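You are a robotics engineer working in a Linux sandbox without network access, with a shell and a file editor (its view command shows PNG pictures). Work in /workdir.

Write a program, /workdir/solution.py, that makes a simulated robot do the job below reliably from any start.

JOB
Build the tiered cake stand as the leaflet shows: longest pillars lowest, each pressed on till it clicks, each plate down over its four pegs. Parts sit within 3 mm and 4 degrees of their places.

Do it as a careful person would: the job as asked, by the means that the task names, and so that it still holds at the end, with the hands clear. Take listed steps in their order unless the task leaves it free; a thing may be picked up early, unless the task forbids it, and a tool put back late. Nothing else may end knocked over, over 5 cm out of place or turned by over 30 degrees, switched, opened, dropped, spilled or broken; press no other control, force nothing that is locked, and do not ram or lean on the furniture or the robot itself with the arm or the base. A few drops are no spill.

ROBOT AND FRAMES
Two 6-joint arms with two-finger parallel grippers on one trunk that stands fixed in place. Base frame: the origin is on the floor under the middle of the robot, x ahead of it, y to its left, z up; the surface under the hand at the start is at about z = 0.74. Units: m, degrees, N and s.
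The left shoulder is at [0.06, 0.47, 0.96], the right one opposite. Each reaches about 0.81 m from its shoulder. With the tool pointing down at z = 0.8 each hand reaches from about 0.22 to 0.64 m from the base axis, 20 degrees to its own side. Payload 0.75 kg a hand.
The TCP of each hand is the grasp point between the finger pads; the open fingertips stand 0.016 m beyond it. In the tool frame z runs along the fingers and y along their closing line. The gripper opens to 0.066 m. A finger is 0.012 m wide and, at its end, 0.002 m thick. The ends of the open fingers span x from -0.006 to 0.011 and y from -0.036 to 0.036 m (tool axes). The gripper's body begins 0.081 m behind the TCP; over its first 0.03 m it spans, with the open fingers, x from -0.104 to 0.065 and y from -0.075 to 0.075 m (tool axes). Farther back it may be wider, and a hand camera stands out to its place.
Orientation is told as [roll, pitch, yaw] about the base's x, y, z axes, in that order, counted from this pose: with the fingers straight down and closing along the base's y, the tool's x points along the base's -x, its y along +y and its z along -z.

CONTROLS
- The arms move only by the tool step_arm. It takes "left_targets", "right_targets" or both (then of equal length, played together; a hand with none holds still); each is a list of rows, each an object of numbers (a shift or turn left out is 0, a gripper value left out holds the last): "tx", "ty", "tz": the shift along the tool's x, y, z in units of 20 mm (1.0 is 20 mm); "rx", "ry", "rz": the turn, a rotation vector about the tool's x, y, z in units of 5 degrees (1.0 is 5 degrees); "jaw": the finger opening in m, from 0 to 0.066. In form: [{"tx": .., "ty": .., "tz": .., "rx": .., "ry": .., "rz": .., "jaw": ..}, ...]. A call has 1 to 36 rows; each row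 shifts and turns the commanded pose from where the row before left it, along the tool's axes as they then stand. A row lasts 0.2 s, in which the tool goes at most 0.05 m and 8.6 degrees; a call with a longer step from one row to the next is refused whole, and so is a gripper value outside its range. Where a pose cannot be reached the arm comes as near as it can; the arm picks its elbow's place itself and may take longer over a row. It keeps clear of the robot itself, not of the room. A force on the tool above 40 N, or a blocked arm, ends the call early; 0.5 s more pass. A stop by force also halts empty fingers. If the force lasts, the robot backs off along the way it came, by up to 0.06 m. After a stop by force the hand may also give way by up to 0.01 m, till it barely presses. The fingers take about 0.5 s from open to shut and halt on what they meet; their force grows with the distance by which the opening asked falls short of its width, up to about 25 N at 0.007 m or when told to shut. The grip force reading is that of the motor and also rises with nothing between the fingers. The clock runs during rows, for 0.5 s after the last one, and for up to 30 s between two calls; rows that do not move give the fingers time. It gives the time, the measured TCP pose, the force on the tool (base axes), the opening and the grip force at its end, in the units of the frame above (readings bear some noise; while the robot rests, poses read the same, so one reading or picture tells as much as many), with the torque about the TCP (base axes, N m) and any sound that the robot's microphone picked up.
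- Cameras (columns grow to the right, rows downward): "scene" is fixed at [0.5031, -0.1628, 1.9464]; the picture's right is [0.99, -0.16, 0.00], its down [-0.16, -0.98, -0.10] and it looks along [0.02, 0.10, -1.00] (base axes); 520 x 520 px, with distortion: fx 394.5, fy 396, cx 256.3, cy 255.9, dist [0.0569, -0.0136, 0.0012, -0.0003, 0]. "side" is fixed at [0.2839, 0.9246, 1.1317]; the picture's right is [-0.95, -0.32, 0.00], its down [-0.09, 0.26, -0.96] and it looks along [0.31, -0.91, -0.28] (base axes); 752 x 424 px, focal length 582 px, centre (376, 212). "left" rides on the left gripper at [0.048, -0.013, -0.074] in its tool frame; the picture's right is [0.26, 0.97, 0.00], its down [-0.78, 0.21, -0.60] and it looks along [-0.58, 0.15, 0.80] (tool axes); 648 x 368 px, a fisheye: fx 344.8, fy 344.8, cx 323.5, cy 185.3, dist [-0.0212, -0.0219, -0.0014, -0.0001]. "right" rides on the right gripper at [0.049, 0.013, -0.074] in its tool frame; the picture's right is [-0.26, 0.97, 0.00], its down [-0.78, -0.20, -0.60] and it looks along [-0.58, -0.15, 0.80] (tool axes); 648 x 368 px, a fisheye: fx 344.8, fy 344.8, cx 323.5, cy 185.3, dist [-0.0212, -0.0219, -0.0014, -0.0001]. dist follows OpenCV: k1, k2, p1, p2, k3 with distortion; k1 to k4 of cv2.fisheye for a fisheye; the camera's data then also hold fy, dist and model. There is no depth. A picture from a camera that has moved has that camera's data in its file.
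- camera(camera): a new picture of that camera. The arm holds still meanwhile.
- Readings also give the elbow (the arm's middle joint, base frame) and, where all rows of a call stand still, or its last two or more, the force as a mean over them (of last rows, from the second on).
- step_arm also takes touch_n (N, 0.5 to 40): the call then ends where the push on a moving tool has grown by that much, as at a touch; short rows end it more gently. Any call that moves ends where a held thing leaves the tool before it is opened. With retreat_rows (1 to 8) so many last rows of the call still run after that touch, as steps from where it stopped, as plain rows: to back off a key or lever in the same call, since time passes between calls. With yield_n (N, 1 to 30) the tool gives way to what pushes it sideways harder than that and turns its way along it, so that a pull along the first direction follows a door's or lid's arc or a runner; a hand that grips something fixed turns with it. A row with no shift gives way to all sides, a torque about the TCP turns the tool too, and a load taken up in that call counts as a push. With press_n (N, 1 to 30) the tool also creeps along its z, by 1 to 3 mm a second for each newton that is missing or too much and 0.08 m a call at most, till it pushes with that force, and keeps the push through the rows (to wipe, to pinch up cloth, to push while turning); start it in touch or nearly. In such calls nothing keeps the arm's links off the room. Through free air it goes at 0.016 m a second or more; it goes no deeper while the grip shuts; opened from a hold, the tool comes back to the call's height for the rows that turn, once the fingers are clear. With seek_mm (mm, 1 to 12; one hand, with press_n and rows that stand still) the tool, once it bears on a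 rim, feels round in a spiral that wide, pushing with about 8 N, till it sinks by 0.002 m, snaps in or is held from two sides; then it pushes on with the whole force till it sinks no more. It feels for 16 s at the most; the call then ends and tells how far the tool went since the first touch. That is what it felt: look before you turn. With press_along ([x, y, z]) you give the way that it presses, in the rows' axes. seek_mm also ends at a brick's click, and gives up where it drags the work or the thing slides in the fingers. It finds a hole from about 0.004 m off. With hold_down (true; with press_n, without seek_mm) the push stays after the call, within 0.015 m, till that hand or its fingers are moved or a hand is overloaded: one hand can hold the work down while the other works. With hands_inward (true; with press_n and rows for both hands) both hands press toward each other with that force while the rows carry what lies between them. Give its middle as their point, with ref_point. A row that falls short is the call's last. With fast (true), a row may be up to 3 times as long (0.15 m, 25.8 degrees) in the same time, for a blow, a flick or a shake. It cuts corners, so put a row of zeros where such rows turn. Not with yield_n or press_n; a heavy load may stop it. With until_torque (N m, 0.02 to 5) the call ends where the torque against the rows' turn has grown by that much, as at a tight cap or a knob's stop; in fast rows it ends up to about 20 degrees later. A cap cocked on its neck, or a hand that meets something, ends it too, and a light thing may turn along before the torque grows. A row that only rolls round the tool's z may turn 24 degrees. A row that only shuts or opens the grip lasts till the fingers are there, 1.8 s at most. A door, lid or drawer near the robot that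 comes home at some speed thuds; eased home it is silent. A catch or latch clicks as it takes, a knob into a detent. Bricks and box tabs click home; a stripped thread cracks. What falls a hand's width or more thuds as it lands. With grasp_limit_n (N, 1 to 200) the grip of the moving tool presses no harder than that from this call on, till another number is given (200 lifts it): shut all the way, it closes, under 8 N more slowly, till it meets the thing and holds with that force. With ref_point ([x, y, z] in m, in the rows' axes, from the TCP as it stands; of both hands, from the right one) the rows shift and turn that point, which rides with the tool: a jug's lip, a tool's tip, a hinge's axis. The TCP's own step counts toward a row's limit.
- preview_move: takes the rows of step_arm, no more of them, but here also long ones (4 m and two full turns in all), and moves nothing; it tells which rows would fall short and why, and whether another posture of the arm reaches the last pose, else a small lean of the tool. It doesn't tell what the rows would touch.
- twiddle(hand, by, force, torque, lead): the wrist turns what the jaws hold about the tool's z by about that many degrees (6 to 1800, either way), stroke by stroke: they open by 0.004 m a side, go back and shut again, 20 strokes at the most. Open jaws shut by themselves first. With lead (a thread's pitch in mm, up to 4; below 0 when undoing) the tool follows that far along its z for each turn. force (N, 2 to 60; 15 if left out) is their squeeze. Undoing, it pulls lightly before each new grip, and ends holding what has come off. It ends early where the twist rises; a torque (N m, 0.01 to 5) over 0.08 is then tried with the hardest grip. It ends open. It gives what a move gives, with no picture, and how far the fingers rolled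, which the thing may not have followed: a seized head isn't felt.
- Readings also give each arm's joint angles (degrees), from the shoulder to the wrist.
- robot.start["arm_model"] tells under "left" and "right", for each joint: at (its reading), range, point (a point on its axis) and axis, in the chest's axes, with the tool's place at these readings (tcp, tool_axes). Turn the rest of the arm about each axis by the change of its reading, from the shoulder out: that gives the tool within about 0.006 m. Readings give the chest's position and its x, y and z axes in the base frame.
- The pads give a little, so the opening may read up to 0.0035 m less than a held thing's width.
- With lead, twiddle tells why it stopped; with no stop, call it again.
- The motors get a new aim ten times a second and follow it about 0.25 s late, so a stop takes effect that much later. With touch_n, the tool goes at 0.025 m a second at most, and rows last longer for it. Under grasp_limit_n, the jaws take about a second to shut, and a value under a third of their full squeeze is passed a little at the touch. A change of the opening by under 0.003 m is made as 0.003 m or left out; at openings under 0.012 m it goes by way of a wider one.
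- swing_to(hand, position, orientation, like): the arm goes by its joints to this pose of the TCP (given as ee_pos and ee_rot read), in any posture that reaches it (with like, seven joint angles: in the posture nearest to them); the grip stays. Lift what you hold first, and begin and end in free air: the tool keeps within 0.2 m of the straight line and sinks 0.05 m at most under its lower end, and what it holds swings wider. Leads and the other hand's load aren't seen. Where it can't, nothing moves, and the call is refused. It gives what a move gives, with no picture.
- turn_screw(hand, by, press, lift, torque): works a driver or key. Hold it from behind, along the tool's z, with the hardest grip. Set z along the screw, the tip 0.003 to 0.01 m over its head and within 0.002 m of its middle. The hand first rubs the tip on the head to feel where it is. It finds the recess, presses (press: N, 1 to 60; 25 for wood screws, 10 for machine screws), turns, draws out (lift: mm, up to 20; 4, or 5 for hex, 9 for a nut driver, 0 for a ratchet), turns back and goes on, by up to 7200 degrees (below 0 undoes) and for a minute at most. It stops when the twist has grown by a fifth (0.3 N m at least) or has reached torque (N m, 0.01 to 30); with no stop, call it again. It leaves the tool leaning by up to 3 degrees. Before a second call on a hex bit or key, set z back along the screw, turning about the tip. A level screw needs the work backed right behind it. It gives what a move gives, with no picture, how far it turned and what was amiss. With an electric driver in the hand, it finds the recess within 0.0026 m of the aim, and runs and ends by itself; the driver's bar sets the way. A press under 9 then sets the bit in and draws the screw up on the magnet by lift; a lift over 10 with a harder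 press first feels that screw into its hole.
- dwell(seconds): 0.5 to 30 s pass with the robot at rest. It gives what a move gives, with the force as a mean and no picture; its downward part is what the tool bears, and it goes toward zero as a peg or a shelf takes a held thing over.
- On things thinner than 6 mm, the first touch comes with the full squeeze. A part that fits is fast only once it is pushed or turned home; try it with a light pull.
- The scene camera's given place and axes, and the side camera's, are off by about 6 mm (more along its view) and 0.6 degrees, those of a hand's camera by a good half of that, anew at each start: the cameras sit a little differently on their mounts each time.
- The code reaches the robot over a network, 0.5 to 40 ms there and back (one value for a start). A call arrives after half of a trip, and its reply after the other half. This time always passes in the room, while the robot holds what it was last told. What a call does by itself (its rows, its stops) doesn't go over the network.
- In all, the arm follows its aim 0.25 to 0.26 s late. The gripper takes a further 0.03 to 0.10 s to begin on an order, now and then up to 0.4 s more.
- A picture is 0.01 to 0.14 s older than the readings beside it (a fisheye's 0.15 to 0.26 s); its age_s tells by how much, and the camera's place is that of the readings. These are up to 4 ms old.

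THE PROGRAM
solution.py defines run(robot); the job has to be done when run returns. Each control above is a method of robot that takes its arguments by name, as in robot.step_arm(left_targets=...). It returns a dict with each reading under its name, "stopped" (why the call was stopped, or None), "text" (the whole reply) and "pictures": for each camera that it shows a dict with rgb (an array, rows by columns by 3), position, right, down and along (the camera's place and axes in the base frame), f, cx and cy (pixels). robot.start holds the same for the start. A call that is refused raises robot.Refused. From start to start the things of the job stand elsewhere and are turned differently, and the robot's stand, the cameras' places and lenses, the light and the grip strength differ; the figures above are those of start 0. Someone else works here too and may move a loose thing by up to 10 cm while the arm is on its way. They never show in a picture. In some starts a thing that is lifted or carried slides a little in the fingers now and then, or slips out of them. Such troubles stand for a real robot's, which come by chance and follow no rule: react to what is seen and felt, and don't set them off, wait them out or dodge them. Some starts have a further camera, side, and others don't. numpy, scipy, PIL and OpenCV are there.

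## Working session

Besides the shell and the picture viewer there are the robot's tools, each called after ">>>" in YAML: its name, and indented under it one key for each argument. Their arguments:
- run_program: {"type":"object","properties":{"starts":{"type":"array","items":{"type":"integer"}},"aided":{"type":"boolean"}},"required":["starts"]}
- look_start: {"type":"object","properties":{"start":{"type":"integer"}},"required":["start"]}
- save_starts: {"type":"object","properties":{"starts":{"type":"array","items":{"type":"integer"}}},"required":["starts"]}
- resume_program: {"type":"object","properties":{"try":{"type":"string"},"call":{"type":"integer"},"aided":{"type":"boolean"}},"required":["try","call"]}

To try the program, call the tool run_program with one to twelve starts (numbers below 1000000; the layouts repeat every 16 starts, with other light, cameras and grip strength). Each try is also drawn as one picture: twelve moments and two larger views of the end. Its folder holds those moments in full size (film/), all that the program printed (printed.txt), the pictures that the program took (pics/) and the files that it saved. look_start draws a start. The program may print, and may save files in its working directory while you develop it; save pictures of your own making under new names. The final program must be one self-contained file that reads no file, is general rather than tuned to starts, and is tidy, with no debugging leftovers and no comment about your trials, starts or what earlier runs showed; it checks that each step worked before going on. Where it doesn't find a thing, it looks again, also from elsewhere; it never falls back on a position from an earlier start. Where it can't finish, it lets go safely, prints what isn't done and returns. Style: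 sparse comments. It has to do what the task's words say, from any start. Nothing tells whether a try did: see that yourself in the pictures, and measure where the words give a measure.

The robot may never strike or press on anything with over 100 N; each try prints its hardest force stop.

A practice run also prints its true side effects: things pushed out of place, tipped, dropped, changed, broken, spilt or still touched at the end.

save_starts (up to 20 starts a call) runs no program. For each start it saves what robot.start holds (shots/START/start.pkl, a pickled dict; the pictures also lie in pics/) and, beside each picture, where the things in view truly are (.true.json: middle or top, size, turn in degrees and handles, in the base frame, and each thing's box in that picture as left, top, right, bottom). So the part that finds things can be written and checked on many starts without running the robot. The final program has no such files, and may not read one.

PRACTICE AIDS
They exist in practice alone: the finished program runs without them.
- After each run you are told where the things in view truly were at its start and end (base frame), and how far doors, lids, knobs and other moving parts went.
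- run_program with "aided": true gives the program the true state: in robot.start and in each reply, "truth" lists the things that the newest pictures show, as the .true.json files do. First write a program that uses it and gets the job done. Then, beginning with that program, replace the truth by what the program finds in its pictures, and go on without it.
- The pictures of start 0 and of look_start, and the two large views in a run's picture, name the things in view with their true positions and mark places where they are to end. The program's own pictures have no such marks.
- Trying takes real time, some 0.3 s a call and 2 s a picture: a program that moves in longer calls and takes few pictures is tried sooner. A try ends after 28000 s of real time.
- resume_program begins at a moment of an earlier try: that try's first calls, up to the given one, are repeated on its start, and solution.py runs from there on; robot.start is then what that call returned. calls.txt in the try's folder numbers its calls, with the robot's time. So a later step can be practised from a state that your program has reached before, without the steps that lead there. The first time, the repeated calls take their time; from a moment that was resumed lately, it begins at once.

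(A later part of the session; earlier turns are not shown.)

View /workdir/v/scenes0.png

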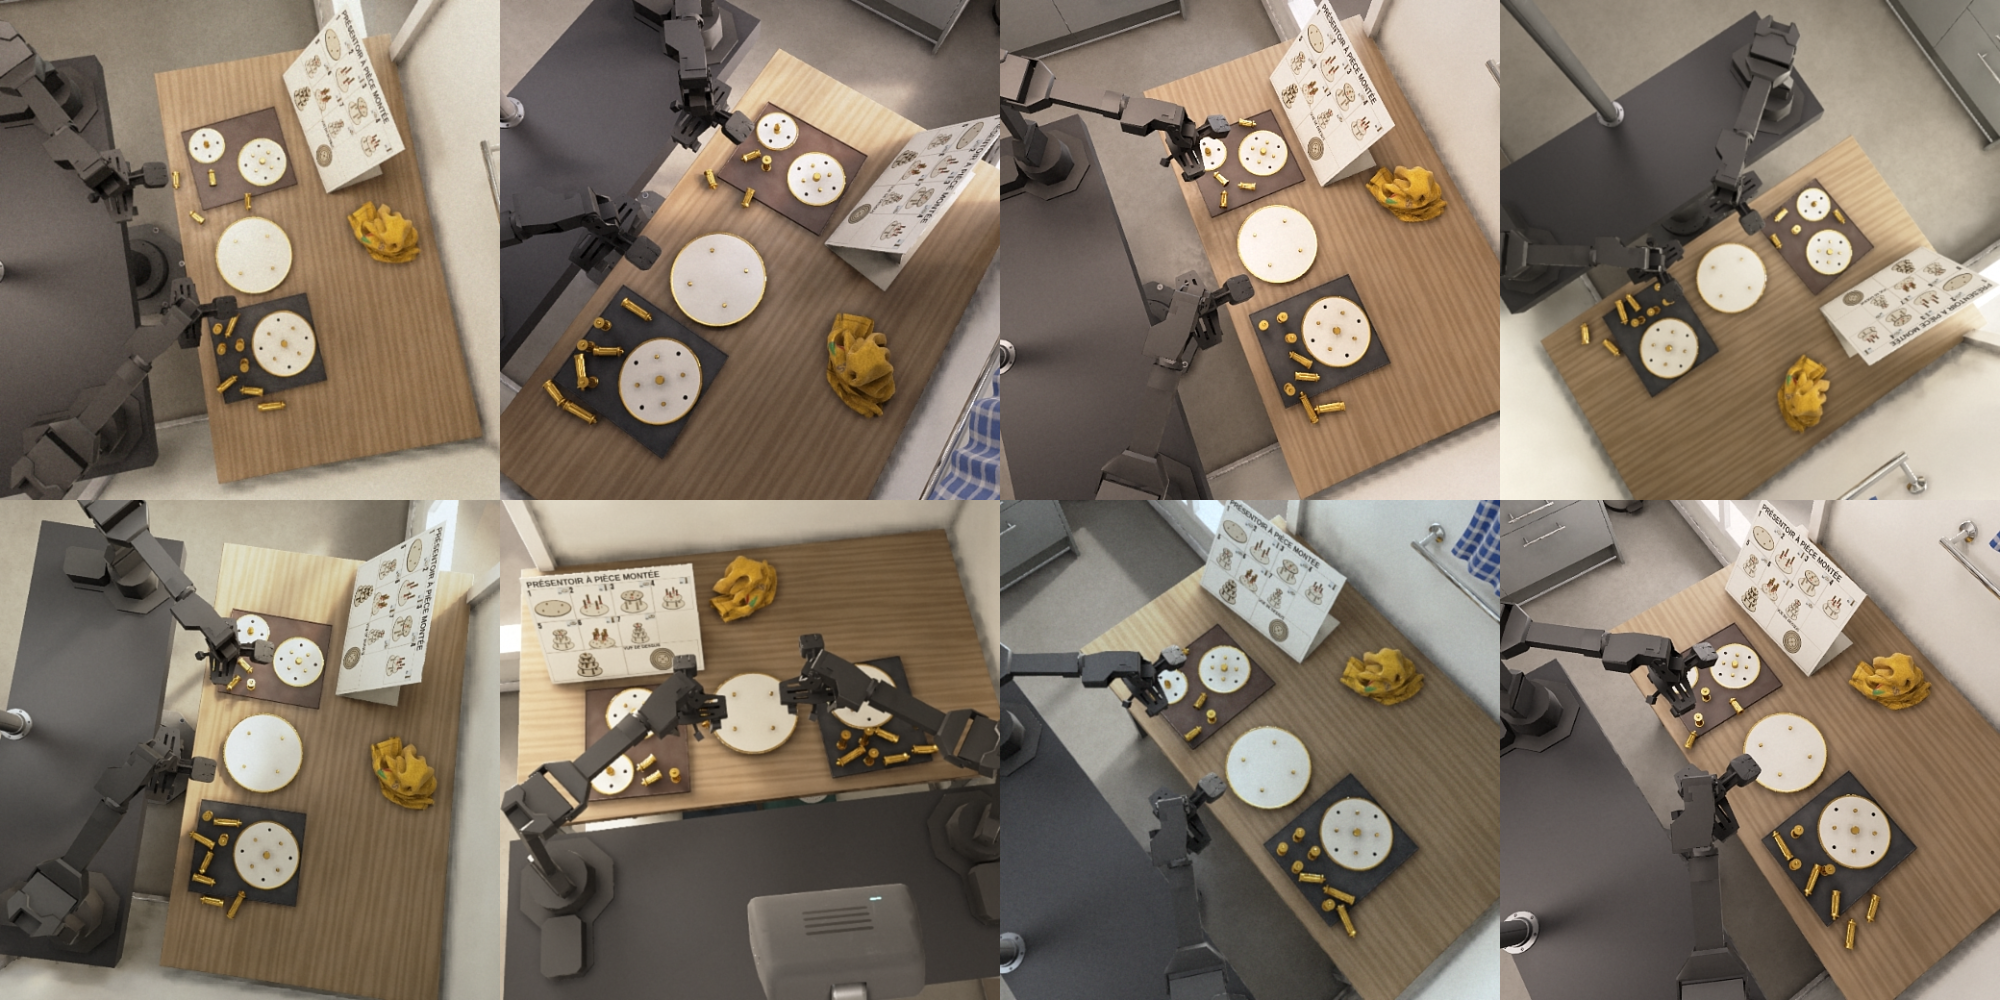

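View /workdir/v/scenes1.png

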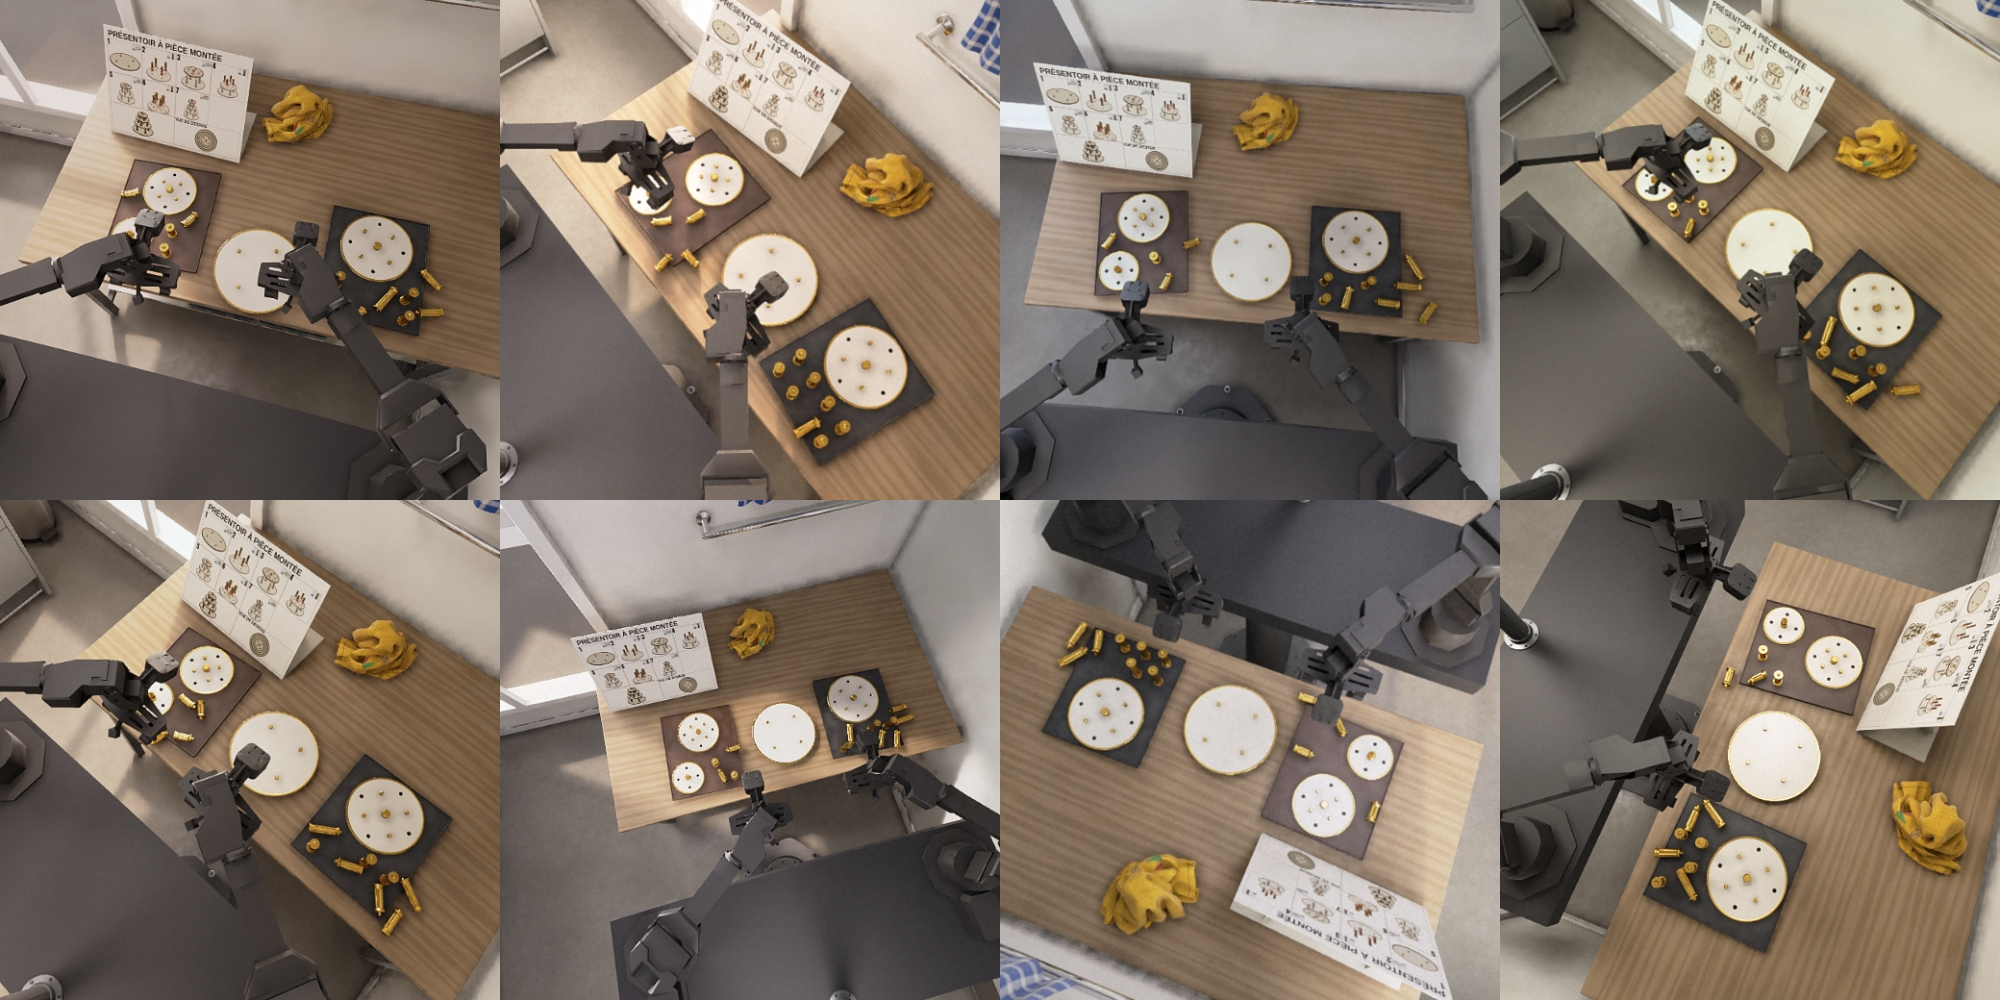

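View /workdir/v/a.png

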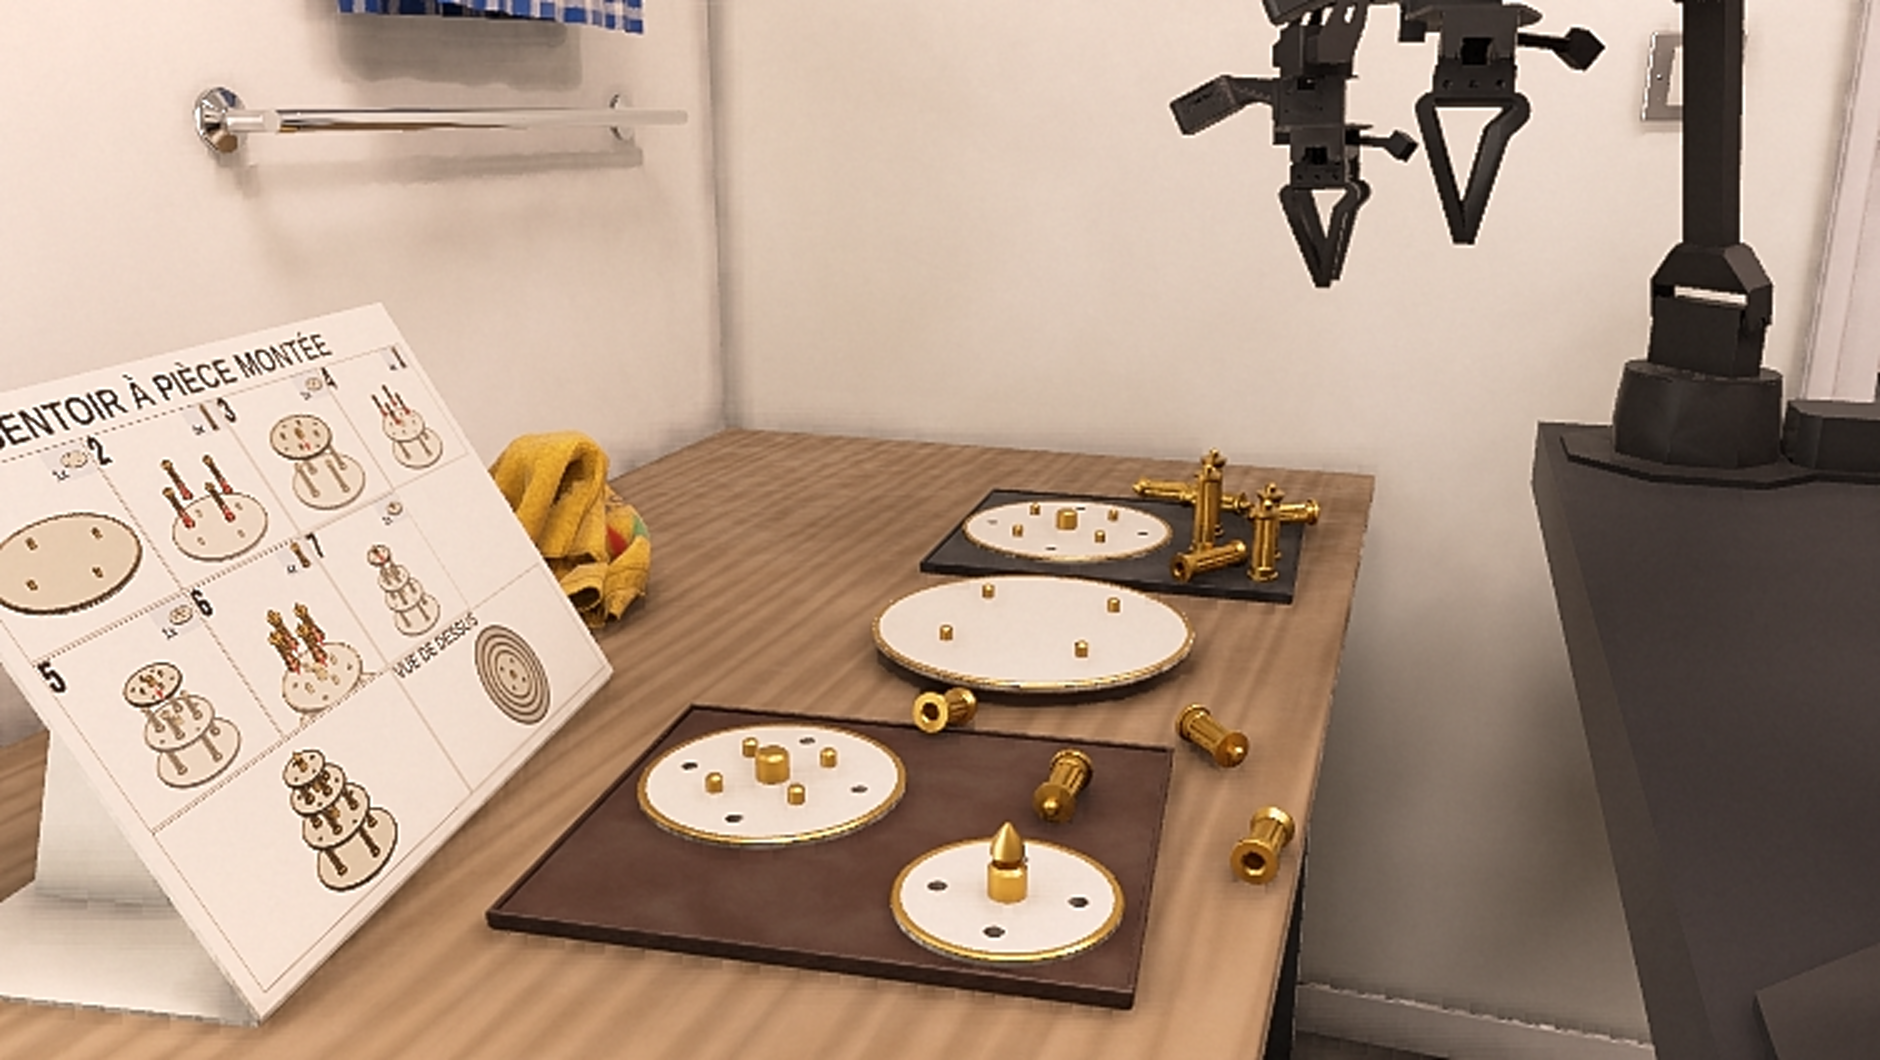

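```bash
cd /workdir; python3 -c "
import json
for i in range(16):
  T={}
  d=json.load(open(f'shots/{i}/pics/000_scene.true.json'))['things']
  print('--',i,len(d))
  for t in d: print('  ',t['name'][:12].ljust(12),t['centre'],t['yaw'],t['tilt'],t['foot_top_z'], t['size'] if i<2 else '')
"
```

```text
-- 0 16
   cake stand b [0.552, -0.077, 0.754] -91.0 0 [0.74, 0.768] [0.24, 0.24, 0.028]
   large cake p [0.595, -0.361, 0.759] -87.0 0 [0.748, 0.77] [0.196, 0.196, 0.022]
   medium cake  [0.631, 0.215, 0.759] -88.0 0 [0.748, 0.77] [0.156, 0.156, 0.022]
   small cake p [0.463, 0.299, 0.77] -84.0 0 [0.748, 0.792] [0.116, 0.116, 0.044]
   long pillar  [0.446, -0.278, 0.76] -123.0 90 [0.747, 0.773] [0.025, 0.025, 0.082]
   long pillar  [0.463, -0.337, 0.789] -87.0 0 [0.748, 0.83] [0.025, 0.025, 0.082]
   long pillar  [0.466, -0.397, 0.789] -87.0 0 [0.748, 0.83] [0.025, 0.025, 0.082]
   long pillar  [0.526, -0.534, 0.752] -4.0 90 [0.739, 0.765] [0.025, 0.025, 0.082]
   medium pilla [0.404, -0.28, 0.782] -87.0 0 [0.748, 0.816] [0.025, 0.025, 0.068]
   medium pilla [0.407, -0.34, 0.782] -87.0 0 [0.748, 0.816] [0.025, 0.025, 0.068]
   medium pilla [0.471, -0.479, 0.76] 162.0 91 [0.747, 0.773] [0.025, 0.025, 0.068]
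   medium pilla [0.407, -0.444, 0.761] 27.0 91 [0.747, 0.774] [0.025, 0.025, 0.068]
   short pillar [0.462, 0.19, 0.76] 91.0 91 [0.747, 0.773] [0.025, 0.025, 0.054]
   short pillar [0.562, 0.092, 0.757] -97.0 105 [0.737, 0.776] [0.025, 0.025, 0.054]
   short pillar [0.347, 0.2, 0.752] -6.0 91 [0.734, 0.77] [0.025, 0.025, 0.054]
   short pillar [0.392, 0.074, 0.752] -138.0 91 [0.736, 0.768] [0.025, 0.025, 0.054]
-- 1 16
   cake stand b [0.472, -0.048, 0.754] -88.0 0 [0.74, 0.768] [0.24, 0.24, 0.028]
   large cake p [0.495, -0.325, 0.759] -90.0 0 [0.748, 0.77] [0.196, 0.196, 0.022]
   medium cake  [0.538, 0.324, 0.759] -89.0 0 [0.748, 0.77] [0.156, 0.156, 0.022]
   small cake p [0.375, 0.386, 0.77] -89.0 0 [0.748, 0.792] [0.116, 0.116, 0.044]
   long pillar  [0.353, -0.223, 0.76] -87.0 90 [0.744, 0.776] [0.025, 0.025, 0.082]
   long pillar  [0.386, -0.481, 0.752] 6.0 90 [0.739, 0.765] [0.025, 0.025, 0.082]
   long pillar  [0.33, -0.411, 0.76] 46.0 90 [0.745, 0.775] [0.025, 0.025, 0.082]
   long pillar  [0.364, -0.415, 0.789] -90.0 0 [0.748, 0.83] [0.025, 0.025, 0.082]
   medium pilla [0.355, -0.337, 0.76] 121.0 91 [0.743, 0.778] [0.025, 0.025, 0.068]
   medium pilla [0.308, -0.295, 0.782] -90.0 0 [0.748, 0.816] [0.025, 0.025, 0.068]
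   medium pilla [0.308, -0.355, 0.782] -90.0 0 [0.748, 0.816] [0.025, 0.025, 0.068]
   medium pilla [0.31, -0.481, 0.752] -14.0 91 [0.739, 0.765] [0.025, 0.025, 0.068]
   short pillar [0.407, 0.278, 0.775] -89.0 0 [0.748, 0.802] [0.025, 0.025, 0.054]
   short pillar [0.416, 0.171, 0.757] -84.0 106 [0.737, 0.776] [0.025, 0.025, 0.054]
   short pillar [0.356, 0.277, 0.76] -33.0 91 [0.745, 0.776] [0.025, 0.025, 0.054]
   short pillar [0.306, 0.163, 0.752] -127.0 91 [0.737, 0.768] [0.025, 0.025, 0.054]
-- 2 16
   cake stand b [0.59, 0.023, 0.754] -86.0 0 [0.74, 0.768] 
   large cake p [0.645, -0.275, 0.759] -90.0 0 [0.748, 0.77] 
   medium cake  [0.665, 0.314, 0.759] -89.0 0 [0.748, 0.77] 
   small cake p [0.502, 0.377, 0.77] -89.0 0 [0.748, 0.792] 
   long pillar  [0.514, -0.185, 0.789] -90.0 0 [0.748, 0.83] 
   long pillar  [0.514, -0.245, 0.789] -90.0 0 [0.748, 0.83] 
   long pillar  [0.54, -0.451, 0.752] -103.0 90 [0.734, 0.77] 
   long pillar  [0.488, -0.426, 0.757] -150.0 82 [0.737, 0.778] 
   medium pilla [0.458, -0.185, 0.782] -90.0 0 [0.748, 0.816] 
   medium pilla [0.518, -0.356, 0.76] 63.0 91 [0.742, 0.778] 
   medium pilla [0.517, -0.305, 0.76] 41.0 91 [0.742, 0.778] 
   medium pilla [0.458, -0.365, 0.782] -90.0 0 [0.748, 0.816] 
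   short pillar [0.507, 0.28, 0.76] 26.0 91 [0.744, 0.776] 
   short pillar [0.572, 0.226, 0.76] 60.0 91 [0.743, 0.777] 
   short pillar [0.657, 0.424, 0.76] 57.0 90 [0.745, 0.775] 
   short pillar [0.492, 0.213, 0.76] -23.0 91 [0.744, 0.777] 
-- 3 16
   cake stand b [0.466, 0.03, 0.754] -108.0 0 [0.74, 0.768] 
   large cake p [0.545, -0.275, 0.759] -90.0 0 [0.748, 0.77] 
   medium cake  [0.581, 0.363, 0.759] -85.0 0 [0.748, 0.77] 
   small cake p [0.414, 0.413, 0.77] -85.0 0 [0.748, 0.792] 
   long pillar  [0.414, -0.185, 0.789] -90.0 0 [0.748, 0.83] 
   long pillar  [0.414, -0.245, 0.789] -90.0 0 [0.748, 0.83] 
   long pillar  [0.414, -0.305, 0.789] -90.0 0 [0.748, 0.83] 
   long pillar  [0.357, -0.341, 0.76] -103.0 90 [0.745, 0.775] 
   medium pilla [0.358, -0.185, 0.782] -90.0 0 [0.748, 0.816] 
   medium pilla [0.347, -0.294, 0.76] -87.0 91 [0.744, 0.775] 
   medium pilla [0.437, -0.434, 0.752] 13.0 91 [0.739, 0.765] 
   medium pilla [0.344, -0.483, 0.752] 64.0 91 [0.739, 0.765] 
   short pillar [0.454, 0.308, 0.775] -85.0 0 [0.748, 0.802] 
   short pillar [0.451, 0.23, 0.76] 0.0 91 [0.747, 0.773] 
   short pillar [0.501, 0.461, 0.76] 3.0 91 [0.747, 0.773] 
   short pillar [0.382, 0.292, 0.76] -78.0 91 [0.747, 0.773] 
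-- 4 16
   cake stand b [0.495, 0.024, 0.754] -91.0 0 [0.74, 0.768] 
   large cake p [0.545, -0.275, 0.759] -90.0 0 [0.748, 0.77] 
   medium cake  [0.566, 0.318, 0.759] -92.0 0 [0.748, 0.77] 
   small cake p [0.407, 0.39, 0.77] -92.0 0 [0.748, 0.792] 
   long pillar  [0.419, -0.197, 0.76] 93.0 90 [0.743, 0.777] 
   long pillar  [0.414, -0.245, 0.789] -90.0 0 [0.748, 0.83] 
   long pillar  [0.349, -0.256, 0.76] -113.0 91 [0.744, 0.775] 
   long pillar  [0.477, -0.422, 0.758] -168.0 82 [0.737, 0.778] 
   medium pilla [0.358, -0.185, 0.782] -90.0 0 [0.748, 0.816] 
   medium pilla [0.372, -0.321, 0.76] -19.0 91 [0.743, 0.777] 
   medium pilla [0.404, -0.426, 0.752] -96.0 91 [0.737, 0.768] 
   medium pilla [0.375, -0.368, 0.76] 80.0 91 [0.743, 0.777] 
   short pillar [0.375, 0.221, 0.76] -125.0 91 [0.747, 0.773] 
   short pillar [0.431, 0.223, 0.775] -92.0 0 [0.748, 0.802] 
   short pillar [0.407, 0.279, 0.76] -35.0 91 [0.747, 0.773] 
   short pillar [0.309, 0.25, 0.752] -176.0 91 [0.734, 0.77] 
-- 5 16
   cake stand b [0.472, -0.005, 0.754] -95.0 0 [0.74, 0.768] 
   large cake p [0.487, -0.308, 0.759] -87.0 0 [0.748, 0.77] 
   medium cake  [0.507, 0.312, 0.759] -92.0 0 [0.748, 0.77] 
   small cake p [0.346, 0.382, 0.77] -92.0 0 [0.748, 0.792] 
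   long pillar  [0.351, -0.226, 0.789] -87.0 0 [0.748, 0.83] 
   long pillar  [0.354, -0.286, 0.789] -87.0 0 [0.748, 0.83] 
   long pillar  [0.387, -0.465, 0.757] -23.0 100 [0.735, 0.779] 
   long pillar  [0.312, -0.239, 0.76] 26.0 90 [0.743, 0.778] 
   medium pilla [0.362, -0.343, 0.76] -33.0 91 [0.743, 0.777] 
   medium pilla [0.298, -0.289, 0.782] -87.0 0 [0.748, 0.816] 
   medium pilla [0.293, -0.359, 0.76] -175.0 91 [0.744, 0.777] 
   medium pilla [0.309, -0.44, 0.76] -178.0 92 [0.743, 0.776] 
   short pillar [0.357, 0.291, 0.76] 33.0 91 [0.745, 0.775] 
   short pillar [0.469, 0.126, 0.752] -86.0 90 [0.737, 0.767] 
   short pillar [0.313, 0.28, 0.76] 24.0 90 [0.742, 0.778] 
   short pillar [0.312, 0.217, 0.775] -92.0 0 [0.748, 0.802] 
-- 6 16
   cake stand b [0.579, -0.028, 0.754] -99.0 0 [0.74, 0.768] 
   large cake p [0.642, -0.32, 0.759] -91.0 0 [0.748, 0.77] 
   medium cake  [0.676, 0.289, 0.759] -89.0 0 [0.748, 0.77] 
   small cake p [0.512, 0.351, 0.77] -89.0 0 [0.748, 0.792] 
   long pillar  [0.512, -0.229, 0.789] -91.0 0 [0.748, 0.83] 
   long pillar  [0.512, -0.289, 0.789] -91.0 0 [0.748, 0.83] 
   long pillar  [0.494, -0.405, 0.76] 29.0 90 [0.745, 0.775] 
   long pillar  [0.467, -0.468, 0.757] -157.0 100 [0.736, 0.779] 
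   medium pilla [0.456, -0.228, 0.782] -91.0 0 [0.748, 0.816] 
   medium pilla [0.456, -0.288, 0.782] -91.0 0 [0.748, 0.816] 
   medium pilla [0.47, -0.333, 0.76] 39.0 91 [0.746, 0.774] 
   medium pilla [0.454, -0.408, 0.782] -91.0 0 [0.748, 0.816] 
   short pillar [0.557, 0.25, 0.76] 110.0 91 [0.744, 0.776] 
   short pillar [0.546, 0.186, 0.775] -89.0 0 [0.748, 0.802] 
   short pillar [0.478, 0.183, 0.76] -82.0 91 [0.746, 0.774] 
   short pillar [0.603, 0.402, 0.76] -82.0 91 [0.744, 0.776] 
-- 7 16
   cake stand b [0.574, 0.021, 0.754] -93.0 0 [0.74, 0.768] 
   large cake p [0.596, -0.266, 0.759] -87.0 0 [0.748, 0.77] 
   medium cake  [0.613, 0.335, 0.759] -91.0 0 [0.748, 0.77] 
   small cake p [0.452, 0.403, 0.77] -91.0 0 [0.748, 0.792] 
   long pillar  [0.46, -0.183, 0.789] -87.0 0 [0.748, 0.83] 
   long pillar  [0.411, -0.186, 0.76] -4.0 90 [0.745, 0.775] 
   long pillar  [0.467, -0.303, 0.789] -87.0 0 [0.748, 0.83] 
   long pillar  [0.423, -0.302, 0.76] -61.0 91 [0.742, 0.778] 
   medium pilla [0.435, -0.381, 0.76] -44.0 91 [0.743, 0.778] 
   medium pilla [0.408, -0.246, 0.782] -87.0 0 [0.748, 0.816] 
   medium pilla [0.508, -0.443, 0.752] -57.0 90 [0.737, 0.767] 
   medium pilla [0.427, -0.454, 0.752] -48.0 90 [0.737, 0.767] 
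   short pillar [0.48, 0.295, 0.775] -91.0 0 [0.748, 0.802] 
   short pillar [0.537, 0.219, 0.761] 91.0 92 [0.747, 0.774] 
   short pillar [0.371, 0.205, 0.758] 155.0 77 [0.737, 0.779] 
   short pillar [0.42, 0.237, 0.775] -91.0 0 [0.748, 0.802] 
-- 8 16
   cake stand b [0.503, -0.073, 0.754] 103.0 0 [0.74, 0.768] 
   large cake p [0.645, -0.375, 0.759] -90.0 0 [0.748, 0.77] 
   medium cake  [0.681, 0.233, 0.759] -87.0 0 [0.748, 0.77] 
   small cake p [0.516, 0.291, 0.77] -87.0 0 [0.748, 0.792] 
   long pillar  [0.514, -0.285, 0.789] -90.0 0 [0.748, 0.83] 
   long pillar  [0.452, -0.272, 0.76] -114.0 91 [0.744, 0.775] 
   long pillar  [0.504, -0.416, 0.76] 58.0 90 [0.743, 0.777] 
   long pillar  [0.514, -0.465, 0.789] -90.0 0 [0.748, 0.83] 
   medium pilla [0.495, -0.524, 0.757] -18.0 81 [0.737, 0.777] 
   medium pilla [0.439, -0.346, 0.76] -131.0 90 [0.745, 0.775] 
   medium pilla [0.583, -0.525, 0.757] -161.0 101 [0.736, 0.777] 
   medium pilla [0.458, -0.465, 0.782] -90.0 0 [0.748, 0.816] 
   short pillar [0.551, 0.185, 0.775] -87.0 0 [0.748, 0.802] 
   short pillar [0.602, 0.146, 0.76] -121.0 91 [0.744, 0.776] 
   short pillar [0.491, 0.182, 0.775] -87.0 0 [0.748, 0.802] 
   short pillar [0.64, 0.341, 0.76] -166.0 91 [0.747, 0.774] 
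-- 9 16
   cake stand b [0.513, -0.032, 0.754] -89.0 0 [0.74, 0.768] 
   large cake p [0.55, -0.341, 0.759] -100.0 0 [0.748, 0.77] 
   medium cake  [0.58, 0.275, 0.759] -92.0 0 [0.748, 0.77] 
   small cake p [0.42, 0.346, 0.77] -92.0 0 [0.748, 0.792] 
   long pillar  [0.436, -0.23, 0.789] -100.0 0 [0.748, 0.83] 
   long pillar  [0.426, -0.289, 0.789] -100.0 0 [0.748, 0.83] 
   long pillar  [0.416, -0.348, 0.789] -100.0 0 [0.748, 0.83] 
   long pillar  [0.406, -0.408, 0.789] -100.0 0 [0.748, 0.83] 
   medium pilla [0.38, -0.221, 0.782] -100.0 0 [0.748, 0.816] 
   medium pilla [0.37, -0.28, 0.782] -100.0 0 [0.748, 0.816] 
   medium pilla [0.351, -0.358, 0.76] -20.0 91 [0.747, 0.773] 
   medium pilla [0.351, -0.398, 0.782] -100.0 0 [0.748, 0.816] 
   short pillar [0.394, 0.262, 0.76] -122.0 91 [0.742, 0.778] 
   short pillar [0.468, 0.216, 0.76] -100.0 91 [0.746, 0.775] 
   short pillar [0.392, 0.13, 0.756] -134.0 105 [0.735, 0.778] 
   short pillar [0.335, 0.169, 0.757] 133.0 78 [0.737, 0.778] 
-- 10 16
   cake stand b [0.607, -0.067, 0.754] -92.0 0 [0.74, 0.768] 
   large cake p [0.695, -0.375, 0.759] -90.0 0 [0.748, 0.77] 
   medium cake  [0.714, 0.269, 0.759] -83.0 0 [0.748, 0.77] 
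   small cake p [0.546, 0.316, 0.77] -83.0 0 [0.748, 0.792] 
   long pillar  [0.564, -0.285, 0.789] -90.0 0 [0.748, 0.83] 
   long pillar  [0.57, -0.527, 0.757] -31.0 100 [0.735, 0.779] 
   long pillar  [0.564, -0.405, 0.789] -90.0 0 [0.748, 0.83] 
   long pillar  [0.632, -0.545, 0.752] -58.0 90 [0.737, 0.767] 
   medium pilla [0.508, -0.285, 0.782] -90.0 0 [0.748, 0.816] 
   medium pilla [0.522, -0.352, 0.76] 75.0 91 [0.742, 0.778] 
   medium pilla [0.516, -0.462, 0.76] 95.0 91 [0.747, 0.773] 
   medium pilla [0.496, -0.578, 0.752] 57.0 91 [0.735, 0.77] 
   short pillar [0.588, 0.212, 0.775] -83.0 0 [0.748, 0.802] 
   short pillar [0.646, 0.112, 0.756] -28.0 105 [0.735, 0.777] 
   short pillar [0.525, 0.171, 0.76] -109.0 91 [0.742, 0.778] 
   short pillar [0.631, 0.355, 0.76] -117.0 91 [0.747, 0.774] 
-- 11 16
   cake stand b [0.524, 0.043, 0.754] 80.0 0 [0.74, 0.768] 
   large cake p [0.597, -0.272, 0.759] -90.0 0 [0.748, 0.77] 
   medium cake  [0.612, 0.359, 0.759] -88.0 0 [0.748, 0.77] 
   small cake p [0.448, 0.42, 0.77] -88.0 0 [0.748, 0.792] 
   long pillar  [0.458, -0.221, 0.76] -158.0 90 [0.747, 0.773] 
   long pillar  [0.402, -0.37, 0.76] 170.0 91 [0.747, 0.773] 
   long pillar  [0.467, -0.303, 0.789] -90.0 0 [0.748, 0.83] 
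   long pillar  [0.467, -0.363, 0.789] -90.0 0 [0.748, 0.83] 
   medium pilla [0.41, -0.183, 0.782] -90.0 0 [0.748, 0.816] 
   medium pilla [0.41, -0.243, 0.782] -90.0 0 [0.748, 0.816] 
   medium pilla [0.409, -0.32, 0.76] -64.0 91 [0.747, 0.773] 
   medium pilla [0.484, -0.444, 0.752] -131.0 90 [0.737, 0.767] 
   short pillar [0.481, 0.313, 0.775] -88.0 0 [0.748, 0.802] 
   short pillar [0.483, 0.255, 0.775] -88.0 0 [0.748, 0.802] 
   short pillar [0.421, 0.311, 0.775] -88.0 0 [0.748, 0.802] 
   short pillar [0.413, 0.242, 0.76] -155.0 91 [0.747, 0.773] 
-- 12 16
   cake stand b [0.538, -0.005, 0.754] -89.0 0 [0.74, 0.768] 
   large cake p [0.595, -0.325, 0.759] -90.0 0 [0.748, 0.77] 
   medium cake  [0.608, 0.305, 0.759] -85.0 0 [0.748, 0.77] 
   small cake p [0.44, 0.356, 0.77] -85.0 0 [0.748, 0.792] 
   long pillar  [0.474, -0.481, 0.757] -169.0 99 [0.736, 0.777] 
   long pillar  [0.462, -0.234, 0.76] 32.0 90 [0.742, 0.778] 
   long pillar  [0.464, -0.355, 0.789] -90.0 0 [0.748, 0.83] 
   long pillar  [0.464, -0.415, 0.789] -90.0 0 [0.748, 0.83] 
   medium pilla [0.408, -0.235, 0.782] -90.0 0 [0.748, 0.816] 
   medium pilla [0.43, -0.328, 0.76] 11.0 91 [0.747, 0.774] 
   medium pilla [0.398, -0.481, 0.752] -89.0 91 [0.734, 0.77] 
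   medium pilla [0.415, -0.428, 0.76] -58.0 91 [0.746, 0.774] 
   short pillar [0.494, 0.269, 0.76] 1.0 90 [0.745, 0.775] 
   short pillar [0.499, 0.226, 0.76] 136.0 90 [0.745, 0.775] 
   short pillar [0.365, 0.259, 0.757] -139.0 105 [0.734, 0.779] 
   short pillar [0.412, 0.205, 0.76] -150.0 91 [0.743, 0.778] 
-- 13 16
   cake stand b [0.631, -0.084, 0.754] -1.0 0 [0.74, 0.768] 
   large cake p [0.695, -0.382, 0.759] -93.0 0 [0.748, 0.77] 
   medium cake  [0.714, 0.227, 0.759] -93.0 0 [0.748, 0.77] 
   small cake p [0.555, 0.301, 0.77] -93.0 0 [0.748, 0.792] 
   long pillar  [0.556, -0.32, 0.76] -105.0 90 [0.745, 0.775] 
   long pillar  [0.565, -0.53, 0.757] -19.0 83 [0.737, 0.777] 
   long pillar  [0.563, -0.404, 0.789] -93.0 0 [0.748, 0.83] 
   long pillar  [0.559, -0.464, 0.789] -93.0 0 [0.748, 0.83] 
   medium pilla [0.514, -0.281, 0.782] -93.0 0 [0.748, 0.816] 
   medium pilla [0.501, -0.481, 0.76] 70.0 91 [0.742, 0.779] 
   medium pilla [0.612, -0.532, 0.756] -144.0 101 [0.735, 0.778] 
   medium pilla [0.517, -0.427, 0.76] -84.0 91 [0.747, 0.773] 
   short pillar [0.58, 0.191, 0.775] -93.0 0 [0.748, 0.802] 
   short pillar [0.617, 0.118, 0.761] 91.0 92 [0.747, 0.774] 
   short pillar [0.531, 0.179, 0.76] 13.0 91 [0.747, 0.773] 
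   short pillar [0.517, 0.136, 0.775] -93.0 0 [0.748, 0.802] 
-- 14 16
   cake stand b [0.478, 0.049, 0.754] 1.0 0 [0.74, 0.768] 
   large cake p [0.553, -0.27, 0.759] -90.0 0 [0.748, 0.77] 
   medium cake  [0.579, 0.338, 0.759] -92.0 0 [0.748, 0.77] 
   small cake p [0.42, 0.41, 0.77] -92.0 0 [0.748, 0.792] 
   long pillar  [0.423, -0.18, 0.789] -90.0 0 [0.748, 0.83] 
   long pillar  [0.422, -0.24, 0.789] -90.0 0 [0.748, 0.83] 
   long pillar  [0.383, -0.438, 0.752] -99.0 90 [0.734, 0.77] 
   long pillar  [0.439, -0.416, 0.757] -3.0 83 [0.739, 0.776] 
   medium pilla [0.367, -0.179, 0.782] -90.0 0 [0.748, 0.816] 
   medium pilla [0.366, -0.239, 0.782] -90.0 0 [0.748, 0.816] 
   medium pilla [0.366, -0.299, 0.782] -90.0 0 [0.748, 0.816] 
   medium pilla [0.385, -0.37, 0.76] 105.0 91 [0.742, 0.778] 
   short pillar [0.372, 0.312, 0.76] -138.0 91 [0.747, 0.773] 
   short pillar [0.47, 0.249, 0.76] 86.0 91 [0.747, 0.773] 
   short pillar [0.55, 0.457, 0.76] 179.0 91 [0.747, 0.773] 
   short pillar [0.327, 0.214, 0.752] 92.0 91 [0.739, 0.765] 
-- 15 16
   cake stand b [0.507, -0.049, 0.754] -96.0 0 [0.74, 0.768] 
   large cake p [0.549, -0.359, 0.759] -93.0 0 [0.748, 0.77] 
   medium cake  [0.57, 0.259, 0.759] -86.0 0 [0.748, 0.77] 
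   small cake p [0.404, 0.314, 0.77] -86.0 0 [0.748, 0.792] 
   long pillar  [0.414, -0.245, 0.76] 67.0 90 [0.747, 0.773] 
   long pillar  [0.419, -0.323, 0.789] -93.0 0 [0.748, 0.83] 
   long pillar  [0.417, -0.383, 0.789] -93.0 0 [0.748, 0.83] 
   long pillar  [0.42, -0.425, 0.76] 50.0 90 [0.744, 0.777] 
   medium pilla [0.373, -0.274, 0.76] 0.0 91 [0.744, 0.777] 
   medium pilla [0.364, -0.32, 0.782] -93.0 0 [0.748, 0.816] 
   medium pilla [0.35, -0.372, 0.76] 110.0 90 [0.745, 0.775] 
   medium pilla [0.358, -0.44, 0.782] -93.0 0 [0.748, 0.816] 
   short pillar [0.315, 0.11, 0.752] -175.0 90 [0.737, 0.767] 
   short pillar [0.445, 0.15, 0.775] -86.0 0 [0.748, 0.802] 
   short pillar [0.381, 0.205, 0.775] -86.0 0 [0.748, 0.802] 
   short pillar [0.389, 0.135, 0.76] -42.0 90 [0.745, 0.775] 
```

>>> look_start:
  start: 10

```text
clock: 0.0
left_ee_pos: [0.3255, 0.136, 1.0547]
left_ee_rot: [0.7, 0.6, -0.2]
left_contact_force: [0.5, -0.2, 0.4]
left_ft_torque: [0.05, 0.0, -0.01]
left_opening: 0.0659
left_finger_force: 0.0
left_joint angles: [51.5, 14.0, 0.0, 72.6, 0.1, 94.3, 51.2]
left_elbow: [0.1411, 0.3681, 1.237]
right_ee_pos: [0.3737, -0.1848, 1.0122]
right_ee_rot: [-0.7, 0.7, 0.3]
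right_contact_force: [0.5, -0.9, 0.7]
right_ft_torque: [0.01, 0.02, 0.01]
right_opening: 0.0659
right_finger_force: 0.1
right_joint angles: [42.3, 13.7, 0.0, 81.2, 0.0, 86.2, 42.0]
right_elbow: [0.1551, -0.383, 1.237]
chest position: [-0.0, -0.0001, 0.96]
chest axes: [[1.0, 0.0, 0.0], [0.0, 1.0, 0.0], [0.0, 0.0, 1.0]]
pictures: runs/002_start10/pics/000_scene.png, runs/002_start10/pics/000_right.png, runs/002_start10/pics/000_left.png, runs/002_start10/pics/000_side.png
```

View /workdir/runs/002_start10/pics/000_side.png

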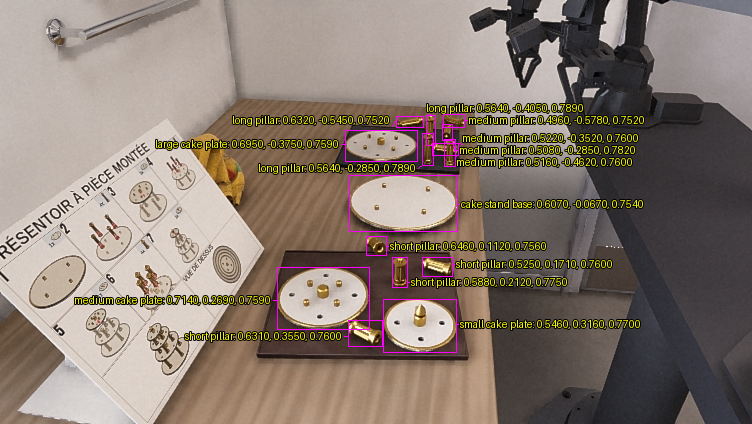

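```bash
cd /workdir; python3 -c "
import pickle,cv2,numpy as np
S=[pickle.load(open(f'shots/{i}/start.pkl','rb')) for i in range(16)]
ims=[S[i]['pictures'][c]['rgb'] for i in (1,5,9,12) for c in ('left','right')]
im=np.vstack([np.hstack(ims[2*k:2*k+2]) for k in range(4)])
cv2.imwrite('v/a.png',cv2.resize(im,None,fx=1.3,fy=1.3,interpolation=cv2.INTER_CUBIC)[:,:,::-1])
"
```

```text
(no output)
```

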